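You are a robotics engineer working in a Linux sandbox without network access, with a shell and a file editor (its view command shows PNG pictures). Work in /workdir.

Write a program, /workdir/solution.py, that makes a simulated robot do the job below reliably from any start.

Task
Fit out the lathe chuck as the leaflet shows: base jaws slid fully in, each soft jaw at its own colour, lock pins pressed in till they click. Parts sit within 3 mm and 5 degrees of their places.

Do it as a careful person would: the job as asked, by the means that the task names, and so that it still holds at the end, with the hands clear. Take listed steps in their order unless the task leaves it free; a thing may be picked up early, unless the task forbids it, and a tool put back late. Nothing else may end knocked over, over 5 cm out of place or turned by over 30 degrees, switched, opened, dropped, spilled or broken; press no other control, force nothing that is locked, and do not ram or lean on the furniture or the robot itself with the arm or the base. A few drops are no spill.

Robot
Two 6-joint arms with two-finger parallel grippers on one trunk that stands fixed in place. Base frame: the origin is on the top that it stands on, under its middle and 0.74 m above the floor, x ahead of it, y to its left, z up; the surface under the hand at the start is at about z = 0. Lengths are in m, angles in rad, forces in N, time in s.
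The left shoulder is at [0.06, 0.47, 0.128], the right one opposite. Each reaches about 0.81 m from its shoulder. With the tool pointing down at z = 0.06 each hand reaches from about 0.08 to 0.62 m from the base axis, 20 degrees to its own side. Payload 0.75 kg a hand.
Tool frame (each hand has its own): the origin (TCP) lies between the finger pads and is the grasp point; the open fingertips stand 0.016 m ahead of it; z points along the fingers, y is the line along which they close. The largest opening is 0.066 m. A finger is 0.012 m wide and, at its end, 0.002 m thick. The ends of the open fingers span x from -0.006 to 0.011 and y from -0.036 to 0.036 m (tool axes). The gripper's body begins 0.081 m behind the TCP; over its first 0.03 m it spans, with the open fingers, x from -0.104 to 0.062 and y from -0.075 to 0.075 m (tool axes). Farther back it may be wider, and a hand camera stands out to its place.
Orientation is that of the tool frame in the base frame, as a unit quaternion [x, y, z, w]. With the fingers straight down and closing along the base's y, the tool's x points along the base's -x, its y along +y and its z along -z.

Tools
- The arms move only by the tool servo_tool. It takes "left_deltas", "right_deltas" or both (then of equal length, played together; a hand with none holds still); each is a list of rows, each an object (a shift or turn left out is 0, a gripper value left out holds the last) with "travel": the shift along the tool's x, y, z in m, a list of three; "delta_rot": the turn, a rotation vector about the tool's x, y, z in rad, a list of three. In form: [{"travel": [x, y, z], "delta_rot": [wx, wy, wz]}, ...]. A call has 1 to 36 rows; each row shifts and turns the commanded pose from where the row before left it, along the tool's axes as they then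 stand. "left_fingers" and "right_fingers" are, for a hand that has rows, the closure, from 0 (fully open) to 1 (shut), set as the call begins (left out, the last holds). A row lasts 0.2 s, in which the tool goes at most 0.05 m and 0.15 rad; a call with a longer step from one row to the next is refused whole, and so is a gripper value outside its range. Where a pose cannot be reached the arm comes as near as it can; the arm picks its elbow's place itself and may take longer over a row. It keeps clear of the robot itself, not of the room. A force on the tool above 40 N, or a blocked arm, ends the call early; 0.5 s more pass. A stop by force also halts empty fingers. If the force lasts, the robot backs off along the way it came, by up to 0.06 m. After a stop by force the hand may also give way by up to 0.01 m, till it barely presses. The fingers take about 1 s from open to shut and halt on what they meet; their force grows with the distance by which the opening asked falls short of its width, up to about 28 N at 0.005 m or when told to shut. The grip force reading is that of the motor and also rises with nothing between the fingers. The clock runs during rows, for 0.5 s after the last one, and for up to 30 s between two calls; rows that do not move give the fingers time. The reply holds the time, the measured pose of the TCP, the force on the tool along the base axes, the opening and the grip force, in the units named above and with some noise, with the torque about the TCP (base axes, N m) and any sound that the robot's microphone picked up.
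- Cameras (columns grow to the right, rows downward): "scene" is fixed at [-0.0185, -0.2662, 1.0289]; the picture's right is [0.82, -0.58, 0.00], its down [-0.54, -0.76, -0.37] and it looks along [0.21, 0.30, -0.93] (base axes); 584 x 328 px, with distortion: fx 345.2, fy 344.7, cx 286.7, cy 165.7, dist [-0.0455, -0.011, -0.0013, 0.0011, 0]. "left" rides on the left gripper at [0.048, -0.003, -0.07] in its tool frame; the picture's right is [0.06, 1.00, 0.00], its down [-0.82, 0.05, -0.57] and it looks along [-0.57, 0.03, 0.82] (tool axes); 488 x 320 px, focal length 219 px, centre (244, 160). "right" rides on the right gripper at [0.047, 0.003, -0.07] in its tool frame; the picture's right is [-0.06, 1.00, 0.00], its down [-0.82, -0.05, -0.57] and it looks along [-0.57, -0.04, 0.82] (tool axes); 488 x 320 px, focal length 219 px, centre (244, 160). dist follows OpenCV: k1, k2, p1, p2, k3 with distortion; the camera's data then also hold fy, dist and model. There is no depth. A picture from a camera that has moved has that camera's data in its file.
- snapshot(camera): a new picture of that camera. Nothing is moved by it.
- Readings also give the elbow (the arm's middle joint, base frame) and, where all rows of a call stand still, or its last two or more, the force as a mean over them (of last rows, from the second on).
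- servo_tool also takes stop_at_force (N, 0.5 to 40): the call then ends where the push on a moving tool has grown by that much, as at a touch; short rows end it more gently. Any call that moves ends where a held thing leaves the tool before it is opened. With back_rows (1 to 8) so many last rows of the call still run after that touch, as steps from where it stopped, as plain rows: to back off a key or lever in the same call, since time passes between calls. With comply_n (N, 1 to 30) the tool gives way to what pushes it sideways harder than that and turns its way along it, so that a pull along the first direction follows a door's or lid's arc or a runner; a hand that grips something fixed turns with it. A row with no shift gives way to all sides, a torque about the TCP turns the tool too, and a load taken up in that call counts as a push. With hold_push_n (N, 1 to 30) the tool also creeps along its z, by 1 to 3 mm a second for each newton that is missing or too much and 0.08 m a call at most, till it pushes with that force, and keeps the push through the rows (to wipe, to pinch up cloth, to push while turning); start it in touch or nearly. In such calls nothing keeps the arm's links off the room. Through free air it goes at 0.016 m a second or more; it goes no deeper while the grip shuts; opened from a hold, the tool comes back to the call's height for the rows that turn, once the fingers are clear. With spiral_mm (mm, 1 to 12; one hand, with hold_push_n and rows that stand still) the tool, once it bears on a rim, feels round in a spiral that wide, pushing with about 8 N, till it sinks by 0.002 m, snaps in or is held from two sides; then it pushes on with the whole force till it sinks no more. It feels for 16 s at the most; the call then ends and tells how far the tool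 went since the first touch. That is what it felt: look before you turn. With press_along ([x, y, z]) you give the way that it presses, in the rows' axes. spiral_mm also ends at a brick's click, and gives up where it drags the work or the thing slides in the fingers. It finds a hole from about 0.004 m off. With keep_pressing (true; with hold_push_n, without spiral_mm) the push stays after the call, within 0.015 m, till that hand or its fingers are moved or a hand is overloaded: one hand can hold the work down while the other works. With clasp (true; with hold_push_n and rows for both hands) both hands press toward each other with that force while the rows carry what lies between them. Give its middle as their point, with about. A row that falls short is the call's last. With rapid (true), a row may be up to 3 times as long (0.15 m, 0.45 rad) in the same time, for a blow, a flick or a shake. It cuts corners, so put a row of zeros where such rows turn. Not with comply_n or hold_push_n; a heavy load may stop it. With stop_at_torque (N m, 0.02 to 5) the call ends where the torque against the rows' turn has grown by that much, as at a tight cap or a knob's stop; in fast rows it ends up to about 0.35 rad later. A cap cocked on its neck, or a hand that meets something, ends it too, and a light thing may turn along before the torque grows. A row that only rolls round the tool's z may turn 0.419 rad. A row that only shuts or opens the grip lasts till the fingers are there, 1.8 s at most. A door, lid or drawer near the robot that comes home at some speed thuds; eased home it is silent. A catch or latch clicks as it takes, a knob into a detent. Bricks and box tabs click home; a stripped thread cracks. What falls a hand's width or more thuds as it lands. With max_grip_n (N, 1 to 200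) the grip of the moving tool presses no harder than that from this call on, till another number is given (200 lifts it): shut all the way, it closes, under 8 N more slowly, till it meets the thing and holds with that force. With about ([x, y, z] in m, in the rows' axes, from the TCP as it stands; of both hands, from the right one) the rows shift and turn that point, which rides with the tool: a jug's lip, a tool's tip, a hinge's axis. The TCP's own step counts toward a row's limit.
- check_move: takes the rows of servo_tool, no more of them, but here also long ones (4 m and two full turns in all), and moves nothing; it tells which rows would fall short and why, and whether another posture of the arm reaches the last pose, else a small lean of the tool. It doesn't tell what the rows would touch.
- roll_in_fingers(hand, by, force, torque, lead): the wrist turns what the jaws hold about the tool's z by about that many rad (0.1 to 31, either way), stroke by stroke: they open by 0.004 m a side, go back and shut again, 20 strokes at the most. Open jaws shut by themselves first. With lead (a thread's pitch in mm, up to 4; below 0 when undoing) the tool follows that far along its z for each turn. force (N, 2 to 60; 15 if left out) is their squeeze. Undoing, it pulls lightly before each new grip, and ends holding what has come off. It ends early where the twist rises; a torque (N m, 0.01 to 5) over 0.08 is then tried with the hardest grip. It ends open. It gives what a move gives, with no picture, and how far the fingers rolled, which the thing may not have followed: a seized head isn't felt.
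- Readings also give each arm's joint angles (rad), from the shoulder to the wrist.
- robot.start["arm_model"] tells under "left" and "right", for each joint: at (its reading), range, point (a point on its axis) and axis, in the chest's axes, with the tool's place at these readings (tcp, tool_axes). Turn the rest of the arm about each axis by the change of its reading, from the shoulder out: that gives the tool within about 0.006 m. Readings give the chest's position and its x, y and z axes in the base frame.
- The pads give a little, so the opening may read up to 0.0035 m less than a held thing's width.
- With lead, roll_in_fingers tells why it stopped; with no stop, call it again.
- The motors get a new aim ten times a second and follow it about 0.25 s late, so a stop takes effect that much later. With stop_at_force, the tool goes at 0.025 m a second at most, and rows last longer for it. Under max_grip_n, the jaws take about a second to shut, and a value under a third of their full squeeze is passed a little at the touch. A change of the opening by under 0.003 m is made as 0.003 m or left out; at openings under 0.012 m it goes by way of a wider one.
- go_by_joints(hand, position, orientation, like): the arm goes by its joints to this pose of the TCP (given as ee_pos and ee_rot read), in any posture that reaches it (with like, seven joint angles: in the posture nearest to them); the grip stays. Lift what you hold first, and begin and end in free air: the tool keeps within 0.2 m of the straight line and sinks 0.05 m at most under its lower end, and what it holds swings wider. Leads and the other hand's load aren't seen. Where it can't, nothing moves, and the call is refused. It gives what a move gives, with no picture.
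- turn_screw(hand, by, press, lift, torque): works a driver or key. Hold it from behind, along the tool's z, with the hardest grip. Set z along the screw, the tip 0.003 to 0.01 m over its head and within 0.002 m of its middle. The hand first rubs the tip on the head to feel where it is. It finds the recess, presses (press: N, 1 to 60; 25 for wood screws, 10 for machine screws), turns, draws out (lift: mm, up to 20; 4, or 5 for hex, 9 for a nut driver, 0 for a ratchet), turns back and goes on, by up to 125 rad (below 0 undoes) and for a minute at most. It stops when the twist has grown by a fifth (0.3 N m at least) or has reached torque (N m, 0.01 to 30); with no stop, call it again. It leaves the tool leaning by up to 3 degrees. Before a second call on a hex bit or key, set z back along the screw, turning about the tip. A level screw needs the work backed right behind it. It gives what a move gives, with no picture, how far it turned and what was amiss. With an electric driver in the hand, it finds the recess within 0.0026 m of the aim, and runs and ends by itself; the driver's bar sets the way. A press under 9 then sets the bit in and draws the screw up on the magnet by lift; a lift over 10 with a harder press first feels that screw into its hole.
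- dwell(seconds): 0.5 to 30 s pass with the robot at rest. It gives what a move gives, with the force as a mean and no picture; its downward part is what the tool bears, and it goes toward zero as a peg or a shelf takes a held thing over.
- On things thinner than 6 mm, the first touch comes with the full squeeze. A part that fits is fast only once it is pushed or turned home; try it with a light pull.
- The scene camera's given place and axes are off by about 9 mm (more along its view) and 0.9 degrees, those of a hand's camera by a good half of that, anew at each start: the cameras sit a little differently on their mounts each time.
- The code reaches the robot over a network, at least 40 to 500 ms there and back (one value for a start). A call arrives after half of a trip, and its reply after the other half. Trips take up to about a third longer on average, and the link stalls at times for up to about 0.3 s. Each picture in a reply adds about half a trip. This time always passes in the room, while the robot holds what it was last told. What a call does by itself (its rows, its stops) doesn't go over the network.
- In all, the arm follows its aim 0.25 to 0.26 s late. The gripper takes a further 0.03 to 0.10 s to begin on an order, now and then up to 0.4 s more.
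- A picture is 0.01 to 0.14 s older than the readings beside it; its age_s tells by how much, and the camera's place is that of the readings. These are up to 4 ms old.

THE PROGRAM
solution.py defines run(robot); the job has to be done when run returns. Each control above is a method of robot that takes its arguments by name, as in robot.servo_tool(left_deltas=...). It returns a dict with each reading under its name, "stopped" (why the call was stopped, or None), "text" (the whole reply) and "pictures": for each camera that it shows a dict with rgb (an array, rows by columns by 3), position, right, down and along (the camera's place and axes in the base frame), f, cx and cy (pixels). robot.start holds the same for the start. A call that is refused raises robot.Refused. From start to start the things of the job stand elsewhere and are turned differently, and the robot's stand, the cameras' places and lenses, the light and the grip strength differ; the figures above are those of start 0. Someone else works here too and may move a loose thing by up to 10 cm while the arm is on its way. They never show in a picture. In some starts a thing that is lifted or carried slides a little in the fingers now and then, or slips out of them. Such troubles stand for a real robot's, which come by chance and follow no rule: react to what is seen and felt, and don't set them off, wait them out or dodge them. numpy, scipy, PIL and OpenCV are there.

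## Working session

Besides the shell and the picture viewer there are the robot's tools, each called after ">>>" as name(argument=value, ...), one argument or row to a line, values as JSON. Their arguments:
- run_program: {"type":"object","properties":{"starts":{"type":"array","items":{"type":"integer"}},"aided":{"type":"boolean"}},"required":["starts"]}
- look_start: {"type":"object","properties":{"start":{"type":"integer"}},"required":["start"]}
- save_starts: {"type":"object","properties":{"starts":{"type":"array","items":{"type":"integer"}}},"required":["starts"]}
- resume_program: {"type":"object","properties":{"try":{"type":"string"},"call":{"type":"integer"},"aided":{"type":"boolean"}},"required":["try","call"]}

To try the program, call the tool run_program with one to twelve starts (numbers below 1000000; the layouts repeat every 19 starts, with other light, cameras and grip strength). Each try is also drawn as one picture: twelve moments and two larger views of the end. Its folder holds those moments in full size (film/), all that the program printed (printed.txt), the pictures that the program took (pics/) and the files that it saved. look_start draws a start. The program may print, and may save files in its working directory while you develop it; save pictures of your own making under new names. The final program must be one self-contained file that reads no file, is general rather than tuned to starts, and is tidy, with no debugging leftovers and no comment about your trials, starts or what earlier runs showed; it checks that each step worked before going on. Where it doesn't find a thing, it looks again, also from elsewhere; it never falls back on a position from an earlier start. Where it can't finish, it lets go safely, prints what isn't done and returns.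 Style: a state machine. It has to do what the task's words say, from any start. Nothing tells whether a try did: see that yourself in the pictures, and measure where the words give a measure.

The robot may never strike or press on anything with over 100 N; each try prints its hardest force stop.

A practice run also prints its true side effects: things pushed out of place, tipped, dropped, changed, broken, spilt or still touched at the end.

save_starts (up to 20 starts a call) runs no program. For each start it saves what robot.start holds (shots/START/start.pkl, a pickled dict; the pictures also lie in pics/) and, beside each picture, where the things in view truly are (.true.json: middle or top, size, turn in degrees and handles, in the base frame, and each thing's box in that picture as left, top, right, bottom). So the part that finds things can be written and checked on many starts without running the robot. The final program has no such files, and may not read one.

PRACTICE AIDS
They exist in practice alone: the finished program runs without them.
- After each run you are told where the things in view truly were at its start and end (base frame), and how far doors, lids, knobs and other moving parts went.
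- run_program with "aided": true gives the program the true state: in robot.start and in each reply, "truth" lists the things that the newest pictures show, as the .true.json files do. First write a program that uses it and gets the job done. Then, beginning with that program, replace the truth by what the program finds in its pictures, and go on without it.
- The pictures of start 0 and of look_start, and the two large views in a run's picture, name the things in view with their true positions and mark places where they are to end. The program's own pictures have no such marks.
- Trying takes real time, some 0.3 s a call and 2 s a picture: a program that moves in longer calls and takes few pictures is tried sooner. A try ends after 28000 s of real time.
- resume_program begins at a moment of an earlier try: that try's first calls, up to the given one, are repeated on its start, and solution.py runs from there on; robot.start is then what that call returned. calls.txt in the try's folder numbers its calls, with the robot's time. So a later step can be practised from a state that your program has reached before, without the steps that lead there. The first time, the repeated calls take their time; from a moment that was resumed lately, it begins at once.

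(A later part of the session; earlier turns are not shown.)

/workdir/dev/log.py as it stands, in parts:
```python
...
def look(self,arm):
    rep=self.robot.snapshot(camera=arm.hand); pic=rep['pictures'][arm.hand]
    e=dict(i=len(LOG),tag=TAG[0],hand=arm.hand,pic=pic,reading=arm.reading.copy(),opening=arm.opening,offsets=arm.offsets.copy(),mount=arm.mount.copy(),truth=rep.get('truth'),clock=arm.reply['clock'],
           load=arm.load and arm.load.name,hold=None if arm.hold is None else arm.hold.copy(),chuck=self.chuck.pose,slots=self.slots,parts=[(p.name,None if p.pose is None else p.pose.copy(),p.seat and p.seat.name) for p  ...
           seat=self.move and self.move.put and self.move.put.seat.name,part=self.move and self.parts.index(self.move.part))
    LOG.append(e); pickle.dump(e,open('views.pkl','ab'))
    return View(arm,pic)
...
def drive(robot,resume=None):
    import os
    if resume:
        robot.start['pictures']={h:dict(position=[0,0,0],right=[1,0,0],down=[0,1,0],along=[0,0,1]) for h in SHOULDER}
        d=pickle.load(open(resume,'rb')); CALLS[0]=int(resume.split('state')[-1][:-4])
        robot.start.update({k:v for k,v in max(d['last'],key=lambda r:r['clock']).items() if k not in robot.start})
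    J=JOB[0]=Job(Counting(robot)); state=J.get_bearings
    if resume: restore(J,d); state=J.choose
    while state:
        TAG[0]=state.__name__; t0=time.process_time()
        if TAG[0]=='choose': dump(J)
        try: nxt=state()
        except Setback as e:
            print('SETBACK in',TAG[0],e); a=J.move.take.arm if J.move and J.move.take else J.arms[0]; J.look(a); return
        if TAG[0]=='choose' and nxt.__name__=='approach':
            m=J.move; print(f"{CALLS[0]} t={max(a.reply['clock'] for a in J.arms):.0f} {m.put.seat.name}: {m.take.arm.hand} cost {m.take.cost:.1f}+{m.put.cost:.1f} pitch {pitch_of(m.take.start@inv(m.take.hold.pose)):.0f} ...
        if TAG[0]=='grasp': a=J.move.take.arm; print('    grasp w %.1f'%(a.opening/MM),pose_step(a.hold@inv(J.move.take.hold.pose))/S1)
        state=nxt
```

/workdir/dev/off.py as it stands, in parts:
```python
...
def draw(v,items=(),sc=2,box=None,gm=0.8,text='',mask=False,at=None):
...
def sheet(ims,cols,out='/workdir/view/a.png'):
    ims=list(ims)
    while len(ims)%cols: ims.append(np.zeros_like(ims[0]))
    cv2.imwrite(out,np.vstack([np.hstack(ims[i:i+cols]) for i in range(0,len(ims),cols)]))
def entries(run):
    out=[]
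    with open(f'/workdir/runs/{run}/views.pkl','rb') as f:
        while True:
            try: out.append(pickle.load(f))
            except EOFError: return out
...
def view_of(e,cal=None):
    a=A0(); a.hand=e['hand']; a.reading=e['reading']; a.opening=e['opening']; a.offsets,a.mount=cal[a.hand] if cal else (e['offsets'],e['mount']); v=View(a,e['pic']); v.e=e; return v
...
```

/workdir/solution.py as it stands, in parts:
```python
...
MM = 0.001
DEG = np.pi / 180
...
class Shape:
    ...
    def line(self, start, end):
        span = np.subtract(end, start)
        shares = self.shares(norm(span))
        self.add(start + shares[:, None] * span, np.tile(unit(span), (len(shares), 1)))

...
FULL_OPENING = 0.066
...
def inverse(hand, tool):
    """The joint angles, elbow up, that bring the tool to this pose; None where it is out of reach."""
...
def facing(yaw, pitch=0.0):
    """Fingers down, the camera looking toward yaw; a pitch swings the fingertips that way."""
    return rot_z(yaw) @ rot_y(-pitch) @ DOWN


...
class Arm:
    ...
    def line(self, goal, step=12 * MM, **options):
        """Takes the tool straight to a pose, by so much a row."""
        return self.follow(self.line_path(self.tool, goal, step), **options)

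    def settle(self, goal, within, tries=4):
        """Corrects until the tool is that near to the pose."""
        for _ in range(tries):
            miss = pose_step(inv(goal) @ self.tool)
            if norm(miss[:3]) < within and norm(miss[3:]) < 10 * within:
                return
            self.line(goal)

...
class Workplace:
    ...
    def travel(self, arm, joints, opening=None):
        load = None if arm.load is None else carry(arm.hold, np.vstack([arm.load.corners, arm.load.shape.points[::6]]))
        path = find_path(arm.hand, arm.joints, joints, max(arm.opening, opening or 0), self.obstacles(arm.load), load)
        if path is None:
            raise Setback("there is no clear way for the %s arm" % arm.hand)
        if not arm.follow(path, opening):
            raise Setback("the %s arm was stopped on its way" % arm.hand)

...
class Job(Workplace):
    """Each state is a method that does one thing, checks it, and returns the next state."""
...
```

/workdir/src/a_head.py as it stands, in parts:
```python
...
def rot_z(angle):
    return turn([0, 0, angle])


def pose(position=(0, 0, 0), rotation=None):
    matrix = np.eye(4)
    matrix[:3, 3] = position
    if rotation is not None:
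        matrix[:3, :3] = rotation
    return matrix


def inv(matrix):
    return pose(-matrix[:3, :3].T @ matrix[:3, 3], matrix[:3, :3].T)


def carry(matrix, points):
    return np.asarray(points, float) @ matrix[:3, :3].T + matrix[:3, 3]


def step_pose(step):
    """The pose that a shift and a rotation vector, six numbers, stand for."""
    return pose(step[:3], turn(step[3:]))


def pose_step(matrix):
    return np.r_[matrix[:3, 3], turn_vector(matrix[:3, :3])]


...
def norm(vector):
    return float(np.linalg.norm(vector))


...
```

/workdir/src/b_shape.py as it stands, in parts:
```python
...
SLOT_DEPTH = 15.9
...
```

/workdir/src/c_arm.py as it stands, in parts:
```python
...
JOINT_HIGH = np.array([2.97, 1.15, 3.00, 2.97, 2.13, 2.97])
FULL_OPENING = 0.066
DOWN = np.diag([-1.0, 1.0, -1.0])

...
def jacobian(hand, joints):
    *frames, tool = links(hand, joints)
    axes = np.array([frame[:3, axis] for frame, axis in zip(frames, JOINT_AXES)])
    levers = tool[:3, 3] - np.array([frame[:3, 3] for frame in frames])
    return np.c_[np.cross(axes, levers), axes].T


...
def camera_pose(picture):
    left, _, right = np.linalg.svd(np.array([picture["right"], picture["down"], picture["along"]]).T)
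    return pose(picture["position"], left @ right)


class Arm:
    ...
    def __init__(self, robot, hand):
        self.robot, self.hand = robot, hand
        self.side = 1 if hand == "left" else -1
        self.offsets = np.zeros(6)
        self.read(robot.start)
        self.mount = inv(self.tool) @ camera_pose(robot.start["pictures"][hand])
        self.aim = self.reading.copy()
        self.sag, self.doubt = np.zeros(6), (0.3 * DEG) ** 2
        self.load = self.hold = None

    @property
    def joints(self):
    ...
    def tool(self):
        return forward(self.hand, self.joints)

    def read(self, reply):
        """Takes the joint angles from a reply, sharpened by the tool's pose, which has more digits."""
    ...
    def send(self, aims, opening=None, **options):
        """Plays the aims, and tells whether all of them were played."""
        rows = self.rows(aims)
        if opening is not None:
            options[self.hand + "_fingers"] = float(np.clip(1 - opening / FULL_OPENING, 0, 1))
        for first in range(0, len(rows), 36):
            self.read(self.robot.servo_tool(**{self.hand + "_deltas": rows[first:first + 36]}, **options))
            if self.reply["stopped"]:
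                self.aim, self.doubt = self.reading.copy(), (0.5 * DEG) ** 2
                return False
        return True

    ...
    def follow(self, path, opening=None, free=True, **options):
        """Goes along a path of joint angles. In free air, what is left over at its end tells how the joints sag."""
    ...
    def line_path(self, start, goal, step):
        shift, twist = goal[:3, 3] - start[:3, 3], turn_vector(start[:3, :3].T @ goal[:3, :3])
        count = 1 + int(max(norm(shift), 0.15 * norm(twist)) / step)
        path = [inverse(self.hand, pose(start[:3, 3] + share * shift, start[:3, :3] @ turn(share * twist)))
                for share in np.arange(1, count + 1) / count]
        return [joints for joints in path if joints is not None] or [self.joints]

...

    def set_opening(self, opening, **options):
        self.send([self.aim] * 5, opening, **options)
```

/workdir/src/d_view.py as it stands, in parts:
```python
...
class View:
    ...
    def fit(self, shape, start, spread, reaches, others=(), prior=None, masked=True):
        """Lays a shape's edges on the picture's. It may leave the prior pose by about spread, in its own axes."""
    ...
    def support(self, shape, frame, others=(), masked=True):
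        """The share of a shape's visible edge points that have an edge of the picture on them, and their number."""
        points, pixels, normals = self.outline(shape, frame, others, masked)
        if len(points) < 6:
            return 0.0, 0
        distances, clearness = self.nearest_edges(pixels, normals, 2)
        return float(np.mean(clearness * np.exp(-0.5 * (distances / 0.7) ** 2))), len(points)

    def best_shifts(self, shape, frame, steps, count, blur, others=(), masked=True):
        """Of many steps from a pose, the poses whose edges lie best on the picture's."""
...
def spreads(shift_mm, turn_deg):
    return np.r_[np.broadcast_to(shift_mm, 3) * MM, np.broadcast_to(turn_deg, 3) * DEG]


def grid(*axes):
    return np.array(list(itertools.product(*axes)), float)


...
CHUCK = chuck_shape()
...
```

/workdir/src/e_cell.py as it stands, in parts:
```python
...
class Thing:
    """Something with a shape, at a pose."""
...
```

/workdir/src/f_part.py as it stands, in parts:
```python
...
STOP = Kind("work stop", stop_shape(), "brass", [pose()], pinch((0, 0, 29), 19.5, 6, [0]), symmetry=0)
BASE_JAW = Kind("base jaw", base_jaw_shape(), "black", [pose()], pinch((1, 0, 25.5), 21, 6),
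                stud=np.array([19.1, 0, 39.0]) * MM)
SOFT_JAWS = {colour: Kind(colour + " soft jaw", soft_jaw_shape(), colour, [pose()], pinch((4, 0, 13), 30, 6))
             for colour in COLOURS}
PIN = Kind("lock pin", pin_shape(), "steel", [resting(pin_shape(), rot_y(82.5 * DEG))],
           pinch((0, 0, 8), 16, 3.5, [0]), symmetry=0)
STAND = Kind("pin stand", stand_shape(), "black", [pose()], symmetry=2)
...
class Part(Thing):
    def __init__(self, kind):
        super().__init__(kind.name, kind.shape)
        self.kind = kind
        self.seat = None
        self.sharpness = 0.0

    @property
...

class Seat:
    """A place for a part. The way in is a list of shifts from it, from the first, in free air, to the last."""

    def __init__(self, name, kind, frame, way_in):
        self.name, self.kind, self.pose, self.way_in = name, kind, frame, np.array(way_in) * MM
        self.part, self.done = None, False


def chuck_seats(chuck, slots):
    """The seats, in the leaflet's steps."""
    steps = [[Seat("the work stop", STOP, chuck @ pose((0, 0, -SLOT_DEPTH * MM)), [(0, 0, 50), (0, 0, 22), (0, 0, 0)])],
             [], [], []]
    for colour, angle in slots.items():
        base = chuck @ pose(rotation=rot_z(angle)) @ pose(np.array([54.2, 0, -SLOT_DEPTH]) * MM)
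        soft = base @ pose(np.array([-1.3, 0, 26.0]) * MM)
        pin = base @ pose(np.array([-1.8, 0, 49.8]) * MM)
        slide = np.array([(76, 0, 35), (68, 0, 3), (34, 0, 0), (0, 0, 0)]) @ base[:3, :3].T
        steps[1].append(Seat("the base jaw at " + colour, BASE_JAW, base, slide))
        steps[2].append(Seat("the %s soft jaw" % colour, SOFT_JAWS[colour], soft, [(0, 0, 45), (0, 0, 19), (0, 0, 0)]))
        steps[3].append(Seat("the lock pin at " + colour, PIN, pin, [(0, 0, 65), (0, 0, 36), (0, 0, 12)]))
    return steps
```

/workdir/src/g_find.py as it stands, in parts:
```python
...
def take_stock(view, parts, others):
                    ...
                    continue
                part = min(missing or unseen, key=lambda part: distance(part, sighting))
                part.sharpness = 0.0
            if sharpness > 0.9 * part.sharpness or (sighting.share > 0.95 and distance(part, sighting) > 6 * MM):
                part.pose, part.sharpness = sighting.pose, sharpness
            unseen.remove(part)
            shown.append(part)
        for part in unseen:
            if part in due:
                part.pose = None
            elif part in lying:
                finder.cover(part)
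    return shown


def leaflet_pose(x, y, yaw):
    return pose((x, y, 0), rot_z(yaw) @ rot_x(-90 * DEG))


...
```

View /workdir/runs/012_start0/film.png

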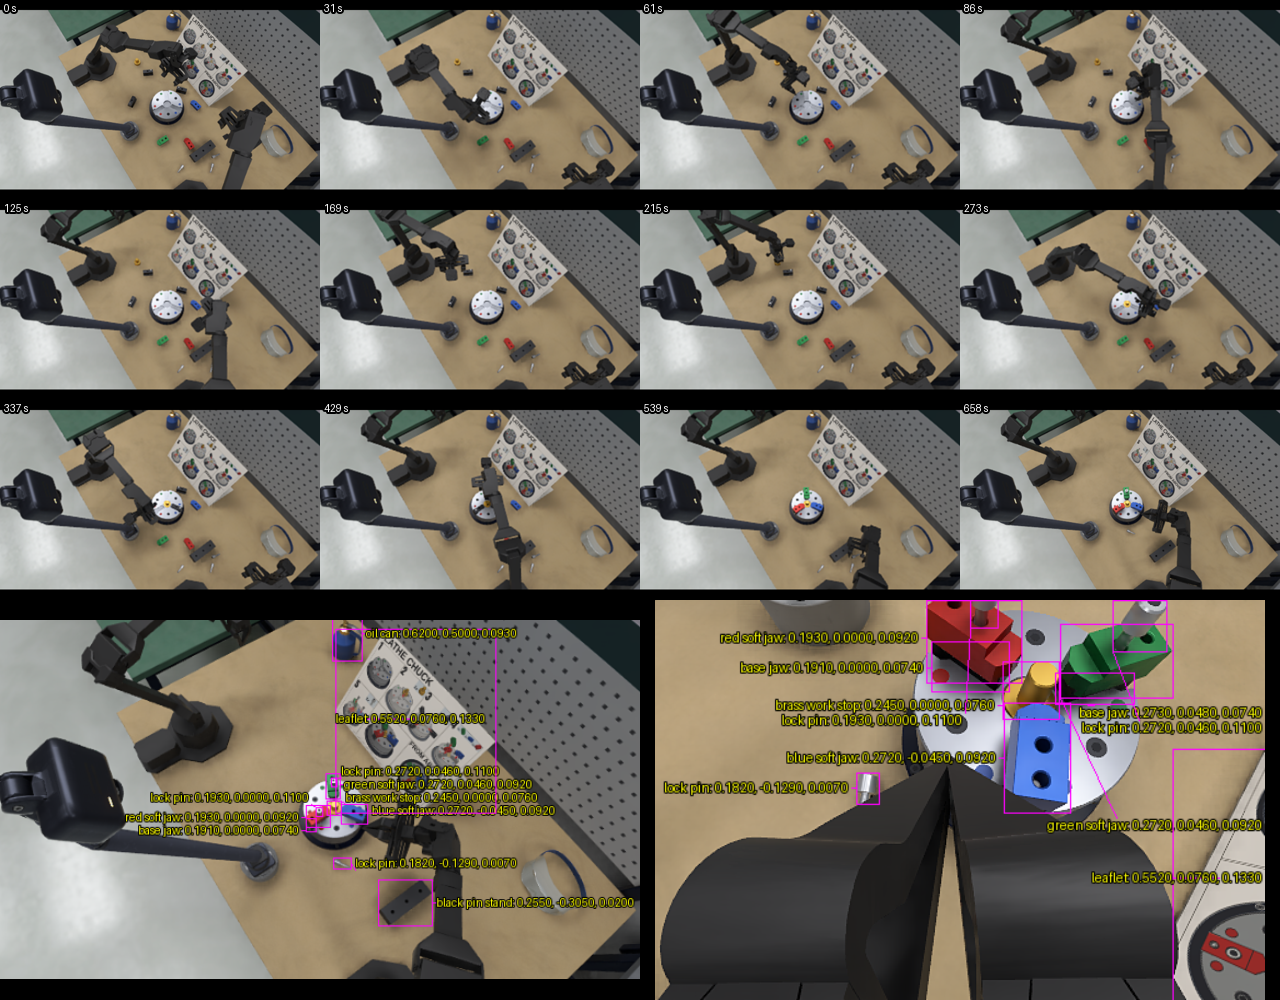

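```bash
cd /workdir && cat >> dev/off.py <<'E'
KINDS={k.name:k for k in [STAND,STOP,BASE_JAW,PIN,*SOFT_JAWS.values()]}
def show(run,idx,cols=3,sc=1,overlay=True,box=None):
    E=entries(run); ims=[]
    for i in idx:
        e=E[i]; v=view_of(e); items=[]
        if overlay:
            th=[Thing(p[0],KINDS[p[0]].shape,p[1]) for p in e['parts'] if p[1] is not None]
            if e['load']: th=[Thing('l',KINDS[e['load']].shape,v.tool@e['hold'])]+th
            if e['chuck'] is not None: th.append(Thing('c',CHUCK,e['chuck']))
            items=[(t.shape,t.pose,[o for o in th if o is not t]) for t in th if carry(inv(v.camera),t.pose[:3,3])[2]>0.02]
        ims.append(draw(v,items,sc,box,text=f"{i} {e['tag']} {e.get('seat') or ''}",at=carry(v.tool,[0,0,0.025]) if box else None))
    sheet(ims,cols)
E
cat > dev/v.py <<'E'
exec(open('/workdir/dev/off.py').read())
a=sys.argv; o=dict(x.split('=') for x in a[3:])
show(a[1],[int(x) for x in a[2].split(',')],int(o.get('cols',3)),float(o.get('sc',1)),o.get('ov','1')=='1',int(o['box']) if 'box' in o else None)
E
python3 dev/v.py 012_start0 34,38,39,46,47,53,54,55,61,62,63,68 ov=0
```

```text
(no output)
```

View /workdir/view/a.png

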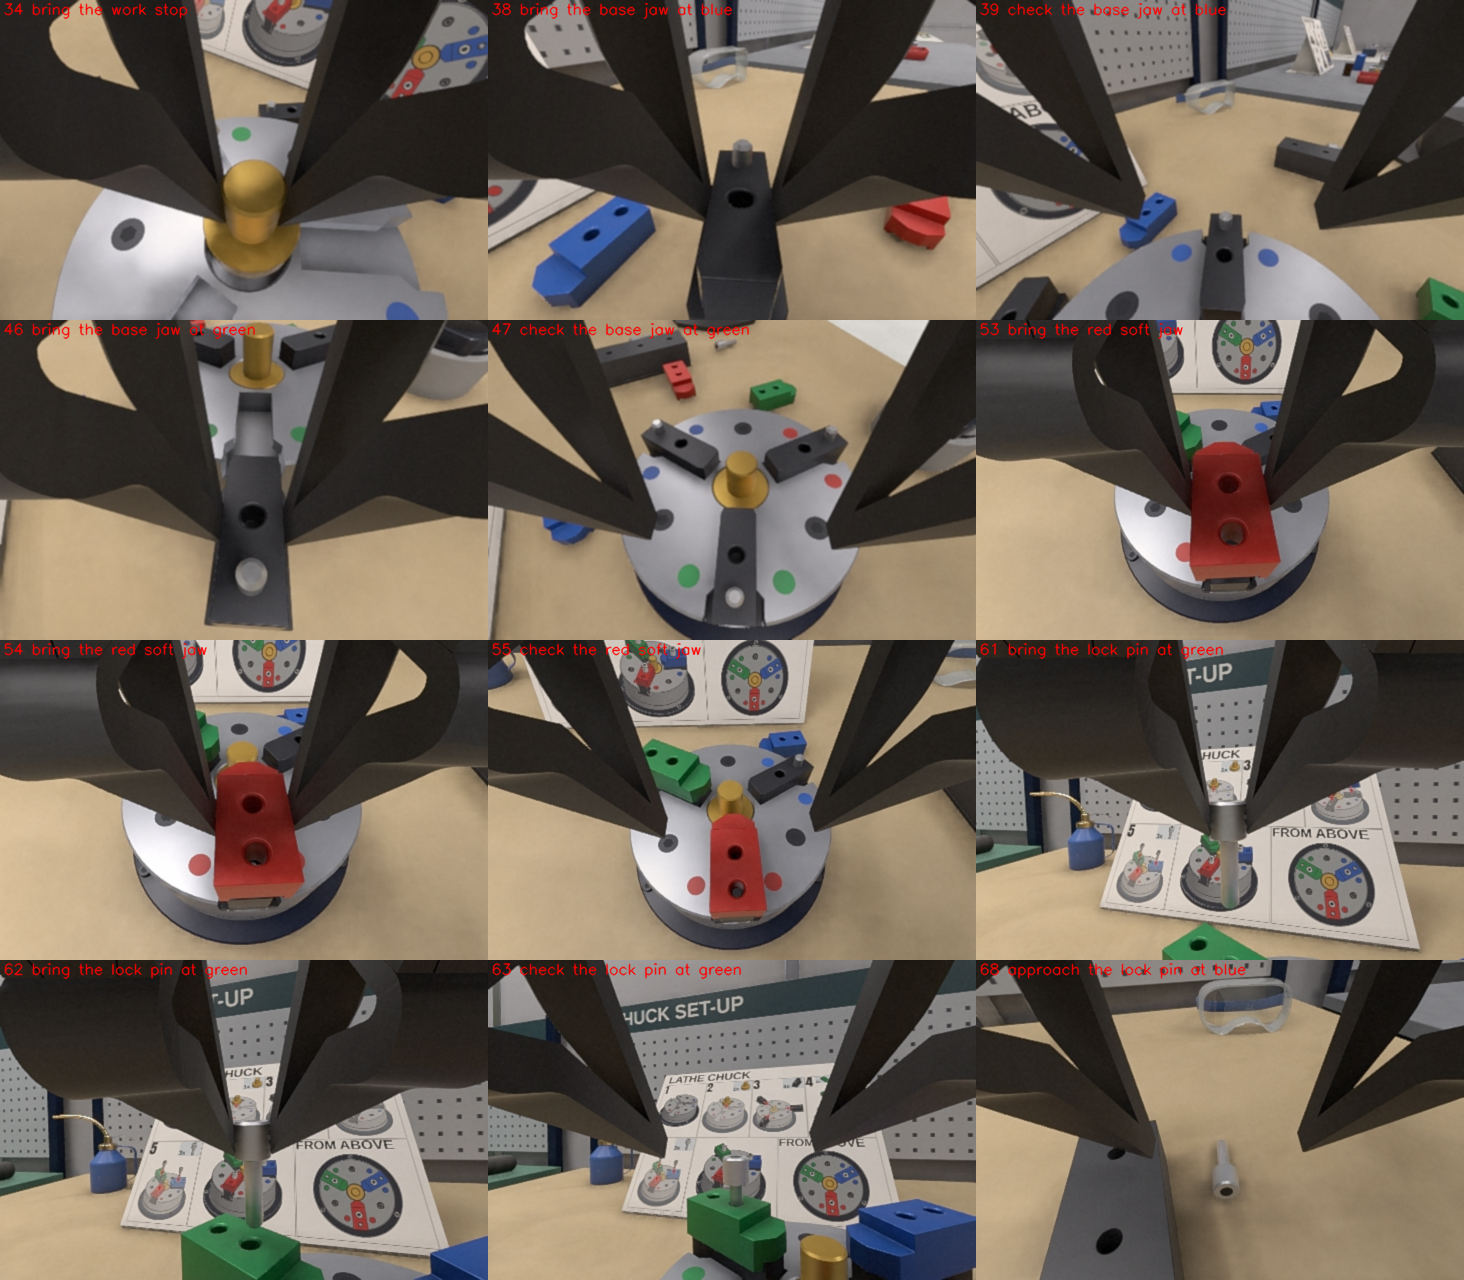

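```bash
cd /workdir && cat > dev/t1.py <<'E'
def run(robot):
    def test(J):
        arm=J.arms[1]
        for seat,pitch in ((J.steps[3][0],0),(J.steps[3][1],20)):
            top=seat.pose[:3,3]+[0,0,15.55*MM]
            def tool(z):
                R=facing(70*DEG,pitch*DEG); tip=np.array([3.5 if pitch==0 else 7,0,16])*MM
                return pose(top+[0,0,z*MM]-R@tip,R)
            J.travel(arm,inverse('right',tool(50)),0); arm.line(tool(20),8*MM); arm.settle(tool(20),0.6*MM); J.look(arm)
            for z in range(15,-9,-2):
                arm.line(tool(z),2*MM,free=False); print('z',z,'at',((arm.tool[:3,3]-tool(0)[:3,3])/MM))
                if 'click' in arm.reply['text']: break
            J.look(arm); arm.line(tool(20),5*MM,free=True); arm.line(tool(45),opening=FULL_OPENING); J.look(arm)
    Job.choose=test
    drive(robot,'/workdir/runs/012_start0/state296.pkl')
E
sed -i "s/if TAG\[0\]=='choose' and nxt.__name__/if TAG[0]=='choose' and nxt and nxt.__name__/" dev/log.py
cat src/*.py dev/log.py dev/t1.py > solution.py
```

```text
(no output)
```

>>> resume_program(
  try="012_start0",
  call=296,
)

```text
start 0: the program ran to its end; ended at 715 s after 46 calls; force stops 0; side effects: none; picture: runs/013_start0/film.png
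truly, at the start (base frame, m): brass work stop middle [0.271, 0.352, 0.022], turned -129.0 degrees; base jaw middle [0.102, 0.142, 0.02], turned -148.0 degrees; red soft jaw middle [0.222, -0.232, 0.012], turned -92.0 degrees; base jaw middle [0.285, 0.251, 0.02], turned -29.0 degrees; blue soft jaw middle [0.39, -0.081, 0.012], turned -85.0 degrees; base jaw middle [0.381, 0.039, 0.02], turned 127.0 degrees; green soft jaw middle [0.115, -0.141, 0.012], turned -3.0 degrees; lock pin middle [0.108, -0.31, 0.007], turned -164.0 degrees; lock pin middle [0.242, -0.399, 0.007], turned 159.0 degrees; lock pin middle [0.301, -0.365, 0.007], turned -71.0 degrees; leaflet middle [0.552, 0.076, 0.133], turned -91.0 degrees; black pin stand middle [0.255, -0.305, 0.02], turned -90.0 degrees
truly, at the end (base frame, m): brass work stop middle [0.245, 0.0, 0.076], turned -87.0 degrees; red soft jaw middle [0.193, 0.0, 0.092], turned -180.0 degrees; base jaw middle [0.191, 0.0, 0.074], turned 180.0 degrees; blue soft jaw middle [0.272, -0.045, 0.092], turned -60.0 degrees; base jaw middle [0.273, 0.049, 0.074], turned 60.0 degrees; green soft jaw middle [0.272, 0.047, 0.092], turned 60.0 degrees; lock pin middle [0.193, 0.0, 0.097], turned -53.0 degrees; lock pin middle [0.272, 0.047, 0.1], turned -177.0 degrees; lock pin middle [0.301, -0.365, 0.007], turned -71.0 degrees; leaflet middle [0.552, 0.076, 0.133], turned -91.0 degrees; black pin stand middle [0.255, -0.305, 0.02], turned -90.0 degrees; oil can middle [0.62, 0.5, 0.093], turned -70.0 degrees
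  1.2] [-0.2 -0.  -0. ] gap  F [0.1 0.  0.4] w 0.0
z 15 at [ 0.4 -1.1 16.2]
    push 305 miss [ 0.6 -0.2  0.5] [ 0.  -0.1 -0. ] gap  F [-0.6  1.6  0.7] w 0.0
z 13 at [ 0.6 -0.2 13.5]
    push 306 miss [0.1 0.3 1.7] [0.3 0.  0. ] gap  F [-0.1  3.7  3.8] w 0.0
z 11 at [ 0.1  0.3 12.7]
    push 307 miss [ 0.2 -0.1  2.7] [ 0.3 -0.1  0. ] gap  F [-0.1 -2.  -0.6] w 0.0
z 9 at [ 0.2 -0.1 11.7]
    push 308 miss [ 0.3 -0.1  4.3] [ 0.5 -0.2  0.1] gap  F [0.7 2.5 5.7] w 0.0
z 7 at [ 0.3 -0.1 11.3]
    push 309 miss [ 0.1 -0.2  6.2] [ 0.7 -0.2  0.1] gap  F [0.8 1.1 6.3] w 0.0
z 5 at [ 0.1 -0.2 11.2]
    push 310 miss [ 0.2 -0.1  7.9] [ 0.9 -0.3  0. ] gap  F [-0.6 -1.3  5.6] w 0.0
z 3 at [ 0.2 -0.1 10.9]
    push 311 miss [0.4 0.  9. ] [ 1.1 -0.3  0. ] gap  F [ 0.1 -1.   6.1] w 0.0
z 1 at [ 0.4  0.  10. ]
    push 312 miss [ 0.2 -0.2  8.6] [ 1.1 -0.3  0. ] gap  F [-1.2 -2.9  4.1] w 0.0
z -1 at [ 0.2 -0.2  7.6]
    push 313 miss [ 0.2 -0.3  8.3] [ 0.8 -0.2  0. ] gap  F [ 0.  -0.6  4.8] w 0.0
z -3 at [ 0.2 -0.3  5.3]
    push 314 miss [ 0.3 -0.   7.1] [ 0.8 -0.2  0. ] gap  F [0.1 1.1 7.2] w 0.0
z -5 at [ 0.3 -0.   2.1]
      # 315 heard: snap
    push 315 miss [-0.   0.1  8.1] [ 0.9 -0.3 -0. ] gap  F [-1.5 -2.4  5.5] w 0.0
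z -7 at [-0.   0.1  1.1]
    push 327 miss [-0.3 -0.3 -0.4] [-0.1 -0.1 -0.1] gap  F [ 0.1 -0.8 -1.5] w 0.0
z 15 at [-0.3 -0.3 14.6]
    push 328 miss [0.1 0.4 0.7] [ 0.1 -0.2 -0.1] gap  F [0.3 1.2 2.6] w 0.0
z 13 at [ 0.1  0.4 13.7]
    push 329 miss [0.3 0.2 2.7] [ 0.2  0.  -0.2] gap  F [ 0.1 -2.9 -1.7] w 0.0
z 11 at [ 0.3  0.2 13.7]
    push 330 miss [0.9 1.5 4.6] [ 0.5 -0.3 -0.2] gap  F [1.5 0.7 4.3] w 0.0
z 9 at [ 0.9  1.5 13.6]
    push 331 miss [0.5 1.4 5.3] [ 0.6 -0.2 -0.2] gap  F [-0.8 -0.4  5.4] w 0.0
z 7 at [ 0.5  1.4 12.3]
    push 332 miss [0.8 2.2 7.2] [ 0.9 -0.4 -0.2] gap  F [0.1 0.3 6.8] w 0.0
z 5 at [ 0.8  2.2 12.2]
    push 333 miss [0.5 1.8 9. ] [ 0.9 -0.4  0.1] gap  F [-0.9 -1.3  5.1] w 0.0
z 3 at [ 0.5  1.8 12. ]
    push 334 miss [ 1.   2.7 10.7] [ 1.4 -0.6  0. ] gap  F [-0.2 -2.   8.8] w 0.0
z 1 at [ 1.   2.7 11.7]
    push 335 miss [ 0.9  2.4 12.5] [ 1.6 -0.6 -0. ] gap  F [-0.5 -0.7  8.3] w 0.0
z -1 at [ 0.9  2.4 11.5]
    push 336 miss [ 0.9  2.1 14.3] [ 1.6 -0.8  0.1] gap  F [ 0.7 -0.5  9.9] w 0.0
z -3 at [ 0.9  2.1 11.3]
    push 337 miss [ 0.8  2.7 13.4] [ 1.5 -0.5 -0. ] gap  F [-1.6 -1.5  7.9] w 0.0
z -5 at [0.8 2.7 8.4]
    push 338 miss [ 1.6  1.9 10.9] [ 1.2 -0.6 -0.1] gap  F [-1.4 -2.5  3.1] w 0.0
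z -7 at [1.6 1.9 3.9]
```

```bash
cd /workdir && cat > dev/q2.py <<'E'
exec(open('/workdir/dev/off.py').read())
np.set_printoptions(precision=1)
S1=spreads(1,1)
for run in ('012_start0','013_start0'):
  for e in entries(run):
    if e['tag'] not in('check',) and not (run[:3]=='013' and e['opening']>0.05): continue
    v=view_of(e); seats={s.name:s for st in chuck_seats(e['chuck'],e['slots']) for s in st}
    th={p[2]:Thing(p[0],KINDS[p[0]].shape,seats[p[2]].pose if 'pin' not in p[0] else p[1]) for p in e['parts'] if p[2]}
    ch=v.fit(CHUCK,e['chuck'],spreads(0.7,0.15),(3,2,1.5),list(th.values())); dr=ch@inv(e['chuck'])
    print(e['i'],e['seat'],'chuck',pose_step(inv(e['chuck'])@ch)/S1,np.round(v.support(CHUCK,ch,list(th.values())),2))
    for t in th.values(): t.pose=dr@t.pose
    for n,t in th.items():
        oth=[o for o in th.values() if o is not t]+[Thing('c',CHUCK,ch)]
        sp=spreads((3,0.3,0.3),0.3) if 'jaw' in n else spreads((0.7,0.7,3),0.3)
        f=v.fit(t.shape,t.pose,sp,(5,3,2,1.5),oth); s=v.support(t.shape,f,oth)
        if s[1]>40 and (n==e['seat'] or e['i'] in (47,59) or run[:3]=='013'): print('      ',n,(pose_step(inv(dr@seats[n].pose)@f)/S1)[:3],'%.2f %d'%s)
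E
python3 dev/q2.py
```

```text
35 the work stop chuck [-0.1 -0.1  0.1 -0.   0.1 -0. ] [  0.8 503. ]
       the work stop [-0.4 -0.9 -2.8] 0.82 75
39 the base jaw at blue chuck [-0.2 -0.1 -0.1 -0.   0.   0. ] [  0.9 208. ]
       the base jaw at blue [-0.6  0.1 -0.2] 0.77 183
43 the base jaw at red chuck [-0.   0.1  0.1  0.   0.  -0. ] [  0.8 246. ]
       the base jaw at red [-0.3 -0.1 -0.1] 0.85 164
47 the base jaw at green chuck [-0.  -0.4  0.3  0.1 -0.  -0. ] [  0.8 458. ]
       the work stop [ 0.1 -0.2 -1.1] 0.64 77
       the base jaw at blue [-0.7  0.3 -0.3] 0.74 197
       the base jaw at green [-0.3 -0.3 -0.2] 0.80 196
       the base jaw at red [-0.5 -0.2 -0.3] 0.69 196
51 the green soft jaw chuck [ 0.2  0.5 -0.3  0.1  0.   0. ] [  0.8 250. ]
       the green soft jaw [-0.1 -0.2 -0.2] 0.81 258
55 the red soft jaw chuck [ 0.3  0.2  0.   0.1 -0.   0. ] [  0.8 436. ]
       the red soft jaw [-0.4  0.3 -0.2] 0.74 229
59 the blue soft jaw chuck [ 0.  -0.  -0.3 -0.   0.  -0. ] [  0.8 251. ]
       the blue soft jaw [ 0.   0.5 -0.1] 0.87 257
63 the lock pin at green chuck [-0.1 -0.  -0.  -0.  -0.  -0. ] [ 0.9 67. ]
       the lock pin at green [ 1.  -0.2 13.5] 0.80 130
67 the lock pin at red chuck [-0.2 -0.6  0.5 -0.   0.   0. ] [ 0.9 55. ]
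       the lock pin at red [-0.3  0.1 13.4] 0.80 128
2 None chuck [-0.1  0.4  0.1  0.1  0.   0. ] [  0.9 339. ]
       the work stop [-0.1 -0.1  0.1] 0.85 79
       the red soft jaw [-0.6 -0.1 -0.1] 0.72 247
       the green soft jaw [ 0.6 -0.2  0. ] 0.77 240
       the blue soft jaw [-0.2  0.3 -0.2] 0.71 321
       the lock pin at red [-0.8 -0.5 13.4] 0.35 108
       the lock pin at green [ 1.1  0.1 13.2] 0.77 120
5 None chuck [ 0.3 -0.2 -0.2  0.  -0.  -0. ] [  0.9 156. ]
       the green soft jaw [ 1.9 -0.1  0.1] 0.90 164
       the lock pin at green [ 1.2 -0.3 13.9] 0.33 112
```

```bash
cd /workdir && python3 - <<'E'
s=open('src/c_arm.py').read()
s=s.replace('''FULL_OPENING = 0.066
''','''STIFFNESS = np.array([43.0, 265.0, 227.0, 10.4, 37.0, 10.4])
FULL_OPENING = 0.066
''')
s=s.replace('''        self.mount = inv(self.tool) @ camera_pose(robot.start["pictures"][hand])
''','''        self.mount = self.finger_mount = inv(self.tool) @ camera_pose(robot.start["pictures"][hand])
''')
s=s.replace('''        self.load = self.hold = None
''','''        self.load = self.hold = None
        self.clicks = 0
''')
s=s.replace('''            if self.reply["stopped"]:
''','''            self.clicks += any(sound in self.reply["text"] for sound in ("click", "snap"))
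            if self.reply["stopped"]:
''')
s=s.replace('''    def set_opening(self, opening, **options):
        self.send([self.aim] * 5, opening, **options)
''','''    def push(self, goal, force, step, **options):
        """Goes straight to a pose, then leans on what is there with a force: the joints act as springs."""
        path = self.line_path(self.tool, goal, step)
        rates = jacobian(self.hand, path[-1])[:3]
        wind_up = rates.T @ force / STIFFNESS
        count = 1 + int(norm(rates @ wind_up) / step)
        return self.follow(path + [path[-1] + wind_up * (index + 1) / count for index in range(count)], free=False, **options)

    def set_opening(self, opening):
        """Opens or shuts the fingers, with the arm at ease where it is."""
        self.send([self.reading - self.sag] * 5, opening)
        self.doubt += (0.2 * DEG) ** 2
''')
open('src/c_arm.py','w').write(s)

s=open('src/f_part.py').read()
s=s.replace('''        self.seat = None
        self.sharpness = 0.0
''','''        self.seat = self.last_place = None
        self.sharpness, self.searches = 0.0, 0

    def lose(self, place):
        if self.seat:
            self.seat.part, self.seat.done = None, False
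        self.seat = self.pose = None
        self.last_place = place
''')
a=s.index('class Seat:')
s=s[:a]+'''class Seat:
    """A place for a part. Its way in is a list of shifts from it, in its own axes, of which two are in free air."""

    def __init__(self, name, kind, frame, way_in, under=None):
        self.name, self.kind, self.pose, self.under = name, kind, frame, under
        self.way_in = np.array(way_in) * MM @ frame[:3, :3].T
        self.part, self.done = None, False
        self.setbacks = 0


def chuck_seats(chuck, slots):
    """The seats, in the leaflet's steps."""
    bore = chuck @ pose((0, 0, -SLOT_DEPTH * MM))
    steps = [[Seat("the work stop", STOP, bore, [(0, 0, 50), (0, 0, 22), (0, 0, 11), (0, 0, 0)])], [], [], []]
    for colour, angle in slots.items():
        base = Seat("the base jaw at " + colour, BASE_JAW, bore @ pose(rotation=rot_z(angle)) @ pose((53.9 * MM, 0, 0)),
                    [(76, 0, 35), (68, 0, 3), (51, 0, 2.5), (51, 0, -1.2), (38, 0, -0.6), (20, 0, -0.3), (0, 0, 0)])
        soft = Seat("the %s soft jaw" % colour, SOFT_JAWS[colour], base.pose @ pose((-1.2 * MM, 0, 26 * MM)),
                    [(0, 0, 45), (0, 0, 17), (0, 0, 5), (0, 0, 0)], base)
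        pin = Seat("the lock pin at " + colour, PIN, soft.pose @ pose((-0.5 * MM, 0, 23.8 * MM)),
                   [(0, 0, 65), (0, 0, 37), (0, 0, 25), (0, 0, 12.5)], soft)
        for step, seat in zip(steps[1:], (base, soft, pin)):
            step.append(seat)
    return steps
'''
open('src/f_part.py','w').write(s)

s=open('src/g_find.py').read()
s=s.replace('''            if part in due:
                part.pose = None
''','''            if part in due:
                part.lose(part.middle)
''')
s=s.replace('''def leaflet_pose(''','''def find_held(view, kind, hold):
    """The pose of a held part in the tool's frame, allowing for its having slid between the fingers."""
    frame, span = view.tool @ hold, np.arange(-9, 9.1, 1.5) * MM
    slides = [pose_step(inv(hold) @ step_pose(step) @ hold) for step in grid(span, [0], span, [0], np.arange(-8, 9, 4) * DEG, [0])]
    closing = np.abs(hold[1, :3]) > 0.7
    spread = spreads(np.where(closing, 0.3, 2.5), np.where(closing, 3, 0.4))
    fits = [view.fit(kind.shape, start, spread, (4, 3, 2, 1.5, 1.5))
            for start in [frame] + view.best_shifts(kind.shape, frame, np.array(slides), 4, 1.5)]
    merits = [view.support(kind.shape, fit)[0] - 0.008 * norm(fit[:3, 3] - frame[:3, 3]) / MM for fit in fits]
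    return inv(view.tool) @ fits[int(np.argmax(merits))] if max(merits) > 0.3 else hold


def find_seated(view, kind, frame, others):
    """Where a part is on its way into a seat: its pose, and how sure that is, from 0 to 1."""
    axis, reach = {STOP: (2, 0), BASE_JAW: (0, 45), PIN: (2, 24)}.get(kind, (0, 12))
    along = np.eye(6)[axis]
    frame, = view.best_shifts(kind.shape, frame, np.arange(0, reach + 1)[:, None] * MM * along, 1, 1.0, others)
    frame = view.fit(kind.shape, frame, spreads(0.5 + 2 * along[:3] * (reach > 0), 0.4), (3, 2, 1.5, 1.5), others)
    support, count = view.support(kind.shape, frame, others)
    return frame, support * min(1.0, count / (0.3 * len(kind.shape.points)))


def leaflet_pose(''')
open('src/g_find.py','w').write(s)
E
cat > dev/q3.py <<'E'
exec(open('/workdir/dev/off.py').read())
np.set_printoptions(precision=1)
S1=spreads(1,1)
for run in ('012_start0','013_start0'):
  for e in entries(run):
    v=view_of(e)
    if e['load']:
        t0=time.time(); k=KINDS[e['load']]; h=find_held(v,k,e['hold']); print(e['i'],'held',e['load'],pose_step(inv(e['hold'])@h)/S1,np.round(v.support(k.shape,v.tool@h),2),round(time.time()-t0,2)); continue
    if e['tag'] not in('check',) and not (run[:3]=='013' and e['opening']>0.05): continue
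    seats={s.name:s for st in chuck_seats(e['chuck'],e['slots']) for s in st}
    th={p[2]:Thing(p[0],KINDS[p[0]].shape,p[1]) for p in e['parts'] if p[2]}
    ch=v.fit(CHUCK,e['chuck'],spreads(0.7,0.15),(3,2,1.5),list(th.values())); dr=ch@inv(e['chuck']); line=''
    for n,s in seats.items():
        if s.under and s.under.name not in th: continue
        oth=[o for m,o in th.items() if m!=n]+[Thing('c',CHUCK,ch)]
        f,sure=find_seated(v,s.kind,dr@s.pose,oth); d=(pose_step(inv(dr@s.pose)@f)/S1)
        line+=' %s%s %.2f(%.1f)'%('+' if n in th else '-',''.join(w[0] for w in n.split()[1:]),sure,d[2] if s.kind in (PIN,STOP) else d[0])
    print(e['i'],line)
E
python3 dev/q3.py
```

```text
33 held work stop [-0.2 -0.  -0.1 -0.  -0.2 -0. ] [  0.8 111. ] 0.08
34 held work stop [-0.1  0.1  0.1 -0.   0.1  0. ] [  0.8 110. ] 0.08
35  +ws 0.66(-0.1) -bjar 0.11(0.6) -bjag 0.11(7.3) -bjab 0.07(-0.3)
37 held base jaw [ 0.6 -0.1 -0.6 -0.2 -0.5  0.1] [  0.7 231. ] 0.09
38 held base jaw [-0.  -0.   0.  -0.1  0.  -0. ] [  0.7 229. ] 0.09
39  +ws 0.00(0.0) -bjar 0.00(0.0) -bjag 0.00(0.0) +bjab 0.78(-0.1) -bsj 0.09(9.8)
41 held base jaw [ 0.6 -0.   0.1 -0.1 -0.7  0.1] [  0.7 257. ] 0.1
42 held base jaw [-0.3 -0.   0.3 -0.1 -0.2 -0.1] [  0.7 257. ] 0.1
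43  +ws 0.00(0.0) +bjar 0.77(0.1) -bjag 0.00(0.0) +bjab 0.00(0.0) -rsj 0.08(3.1) -bsj 0.00(0.0)
45 held base jaw [ 0.4 -0.1  0.4  0.1 -0.3  0. ] [  0.8 264. ] 0.11
46 held base jaw [-0.  -0.   0.5  0.   0.1 -0. ] [  0.7 263. ] 0.1
47  +ws 0.57(0.0) +bjar 0.69(-0.1) +bjag 0.82(0.0) +bjab 0.74(-0.3) -rsj 0.17(2.7) -gsj 0.13(-0.3) -bsj 0.21(2.5)
49 held green soft jaw [ 0.3  0.  -1.3 -0.  -0.8  0. ] [  0.8 220. ] 0.08
50 held green soft jaw [ 0. -0. -0.  0. -0.  0.] [  0.8 220. ] 0.08
51  +ws 0.14(-0.0) +bjar 0.00(0.0) +bjag 0.00(1.0) +bjab 0.00(0.0) -rsj 0.00(0.0) +gsj 0.82(0.2) -bsj 0.00(0.0) -lpag 0.18(15.9)
53 held red soft jaw [-0.2  0.  -4.3 -0.   0.1 -0.1] [  0.7 207. ] 0.1
54 held red soft jaw [ 0.   0.   0.  -0.  -0.1 -0. ] [  0.8 207. ] 0.09
55  +ws 0.82(-0.3) +bjar 0.31(16.1) +bjag 0.04(0.4) +bjab 0.82(-0.4) +rsj 0.76(-0.3) +gsj 0.82(-0.0) -bsj 0.24(3.5) -lpar 0.20(23.1) -lpag 0.25(22.2)
57 held blue soft jaw [-0.1  0.1 -1.5  0.1 -0.3 -0.3] [  0.8 220. ] 0.08
58 held blue soft jaw [ 0.1  0.  -0.1  0.1 -0.2 -0.1] [  0.8 220. ] 0.08
59  +ws 0.00(0.0) +bjar 0.00(0.0) +bjag 0.00(0.0) +bjab 0.00(0.0) +rsj 0.00(0.0) +gsj 0.00(0.0) +bsj 0.87(0.2) -lpar 0.00(0.0) -lpag 0.00(0.0) -lpab 0.20(19.4)
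61 held lock pin [ 3.   0.1  0.3 -0.   8.6  0. ] [  0.7 114. ] 0.08
62 held lock pin [ 1.  -0.1  0.3 -0.1 -1.4  0. ] [  0.7 117. ] 0.07
63  +ws 0.60(-0.4) +bjar 0.00(0.0) +bjag 0.04(0.9) +bjab 0.05(-0.1) +rsj 0.00(0.0) +gsj 0.74(1.2) +bsj 0.72(0.1) -lpar 0.26(12.0) +lpag 0.78(13.6) -lpab 0.28(14.0)
65 held lock pin [ 1.4  0.1  0.1  0.1  2.8 -0. ] [  0.8 116. ] 0.07
66 held lock pin [ 0.4  0.  -0.   0.1  0.6 -0. ] [  0.7 116. ] 0.08
67  +ws 0.64(-0.0) +bjar 0.03(-0.1) +bjag 0.00(0.0) +bjab 0.00(0.0) +rsj 0.77(-0.4) +gsj 0.75(1.6) +bsj 0.36(0.6) +lpar 0.63(14.8) +lpag 0.79(13.7) -lpab 0.26(11.0)
69 held lock pin [0. 0. 0. 0. 0. 0.] [ 0. 33.] 0.09
2  +ws 0.84(0.0) +bjar 0.11(10.5) +bjag 0.02(3.5) +bjab 0.07(0.4) +rsj 0.72(-0.4) +gsj 0.78(0.8) +bsj 0.72(0.1) +lpar 0.65(1.1) +lpag 0.77(14.3) -lpab 0.17(17.1)
5  +ws 0.00(0.0) +bjar 0.00(0.0) +bjag 0.00(0.0) +bjab 0.00(0.0) +rsj 0.00(0.0) +gsj 0.90(2.1) +bsj 0.00(0.0) +lpar 0.00(0.0) +lpag 0.76(7.1) -lpab 0.00(0.0)
```

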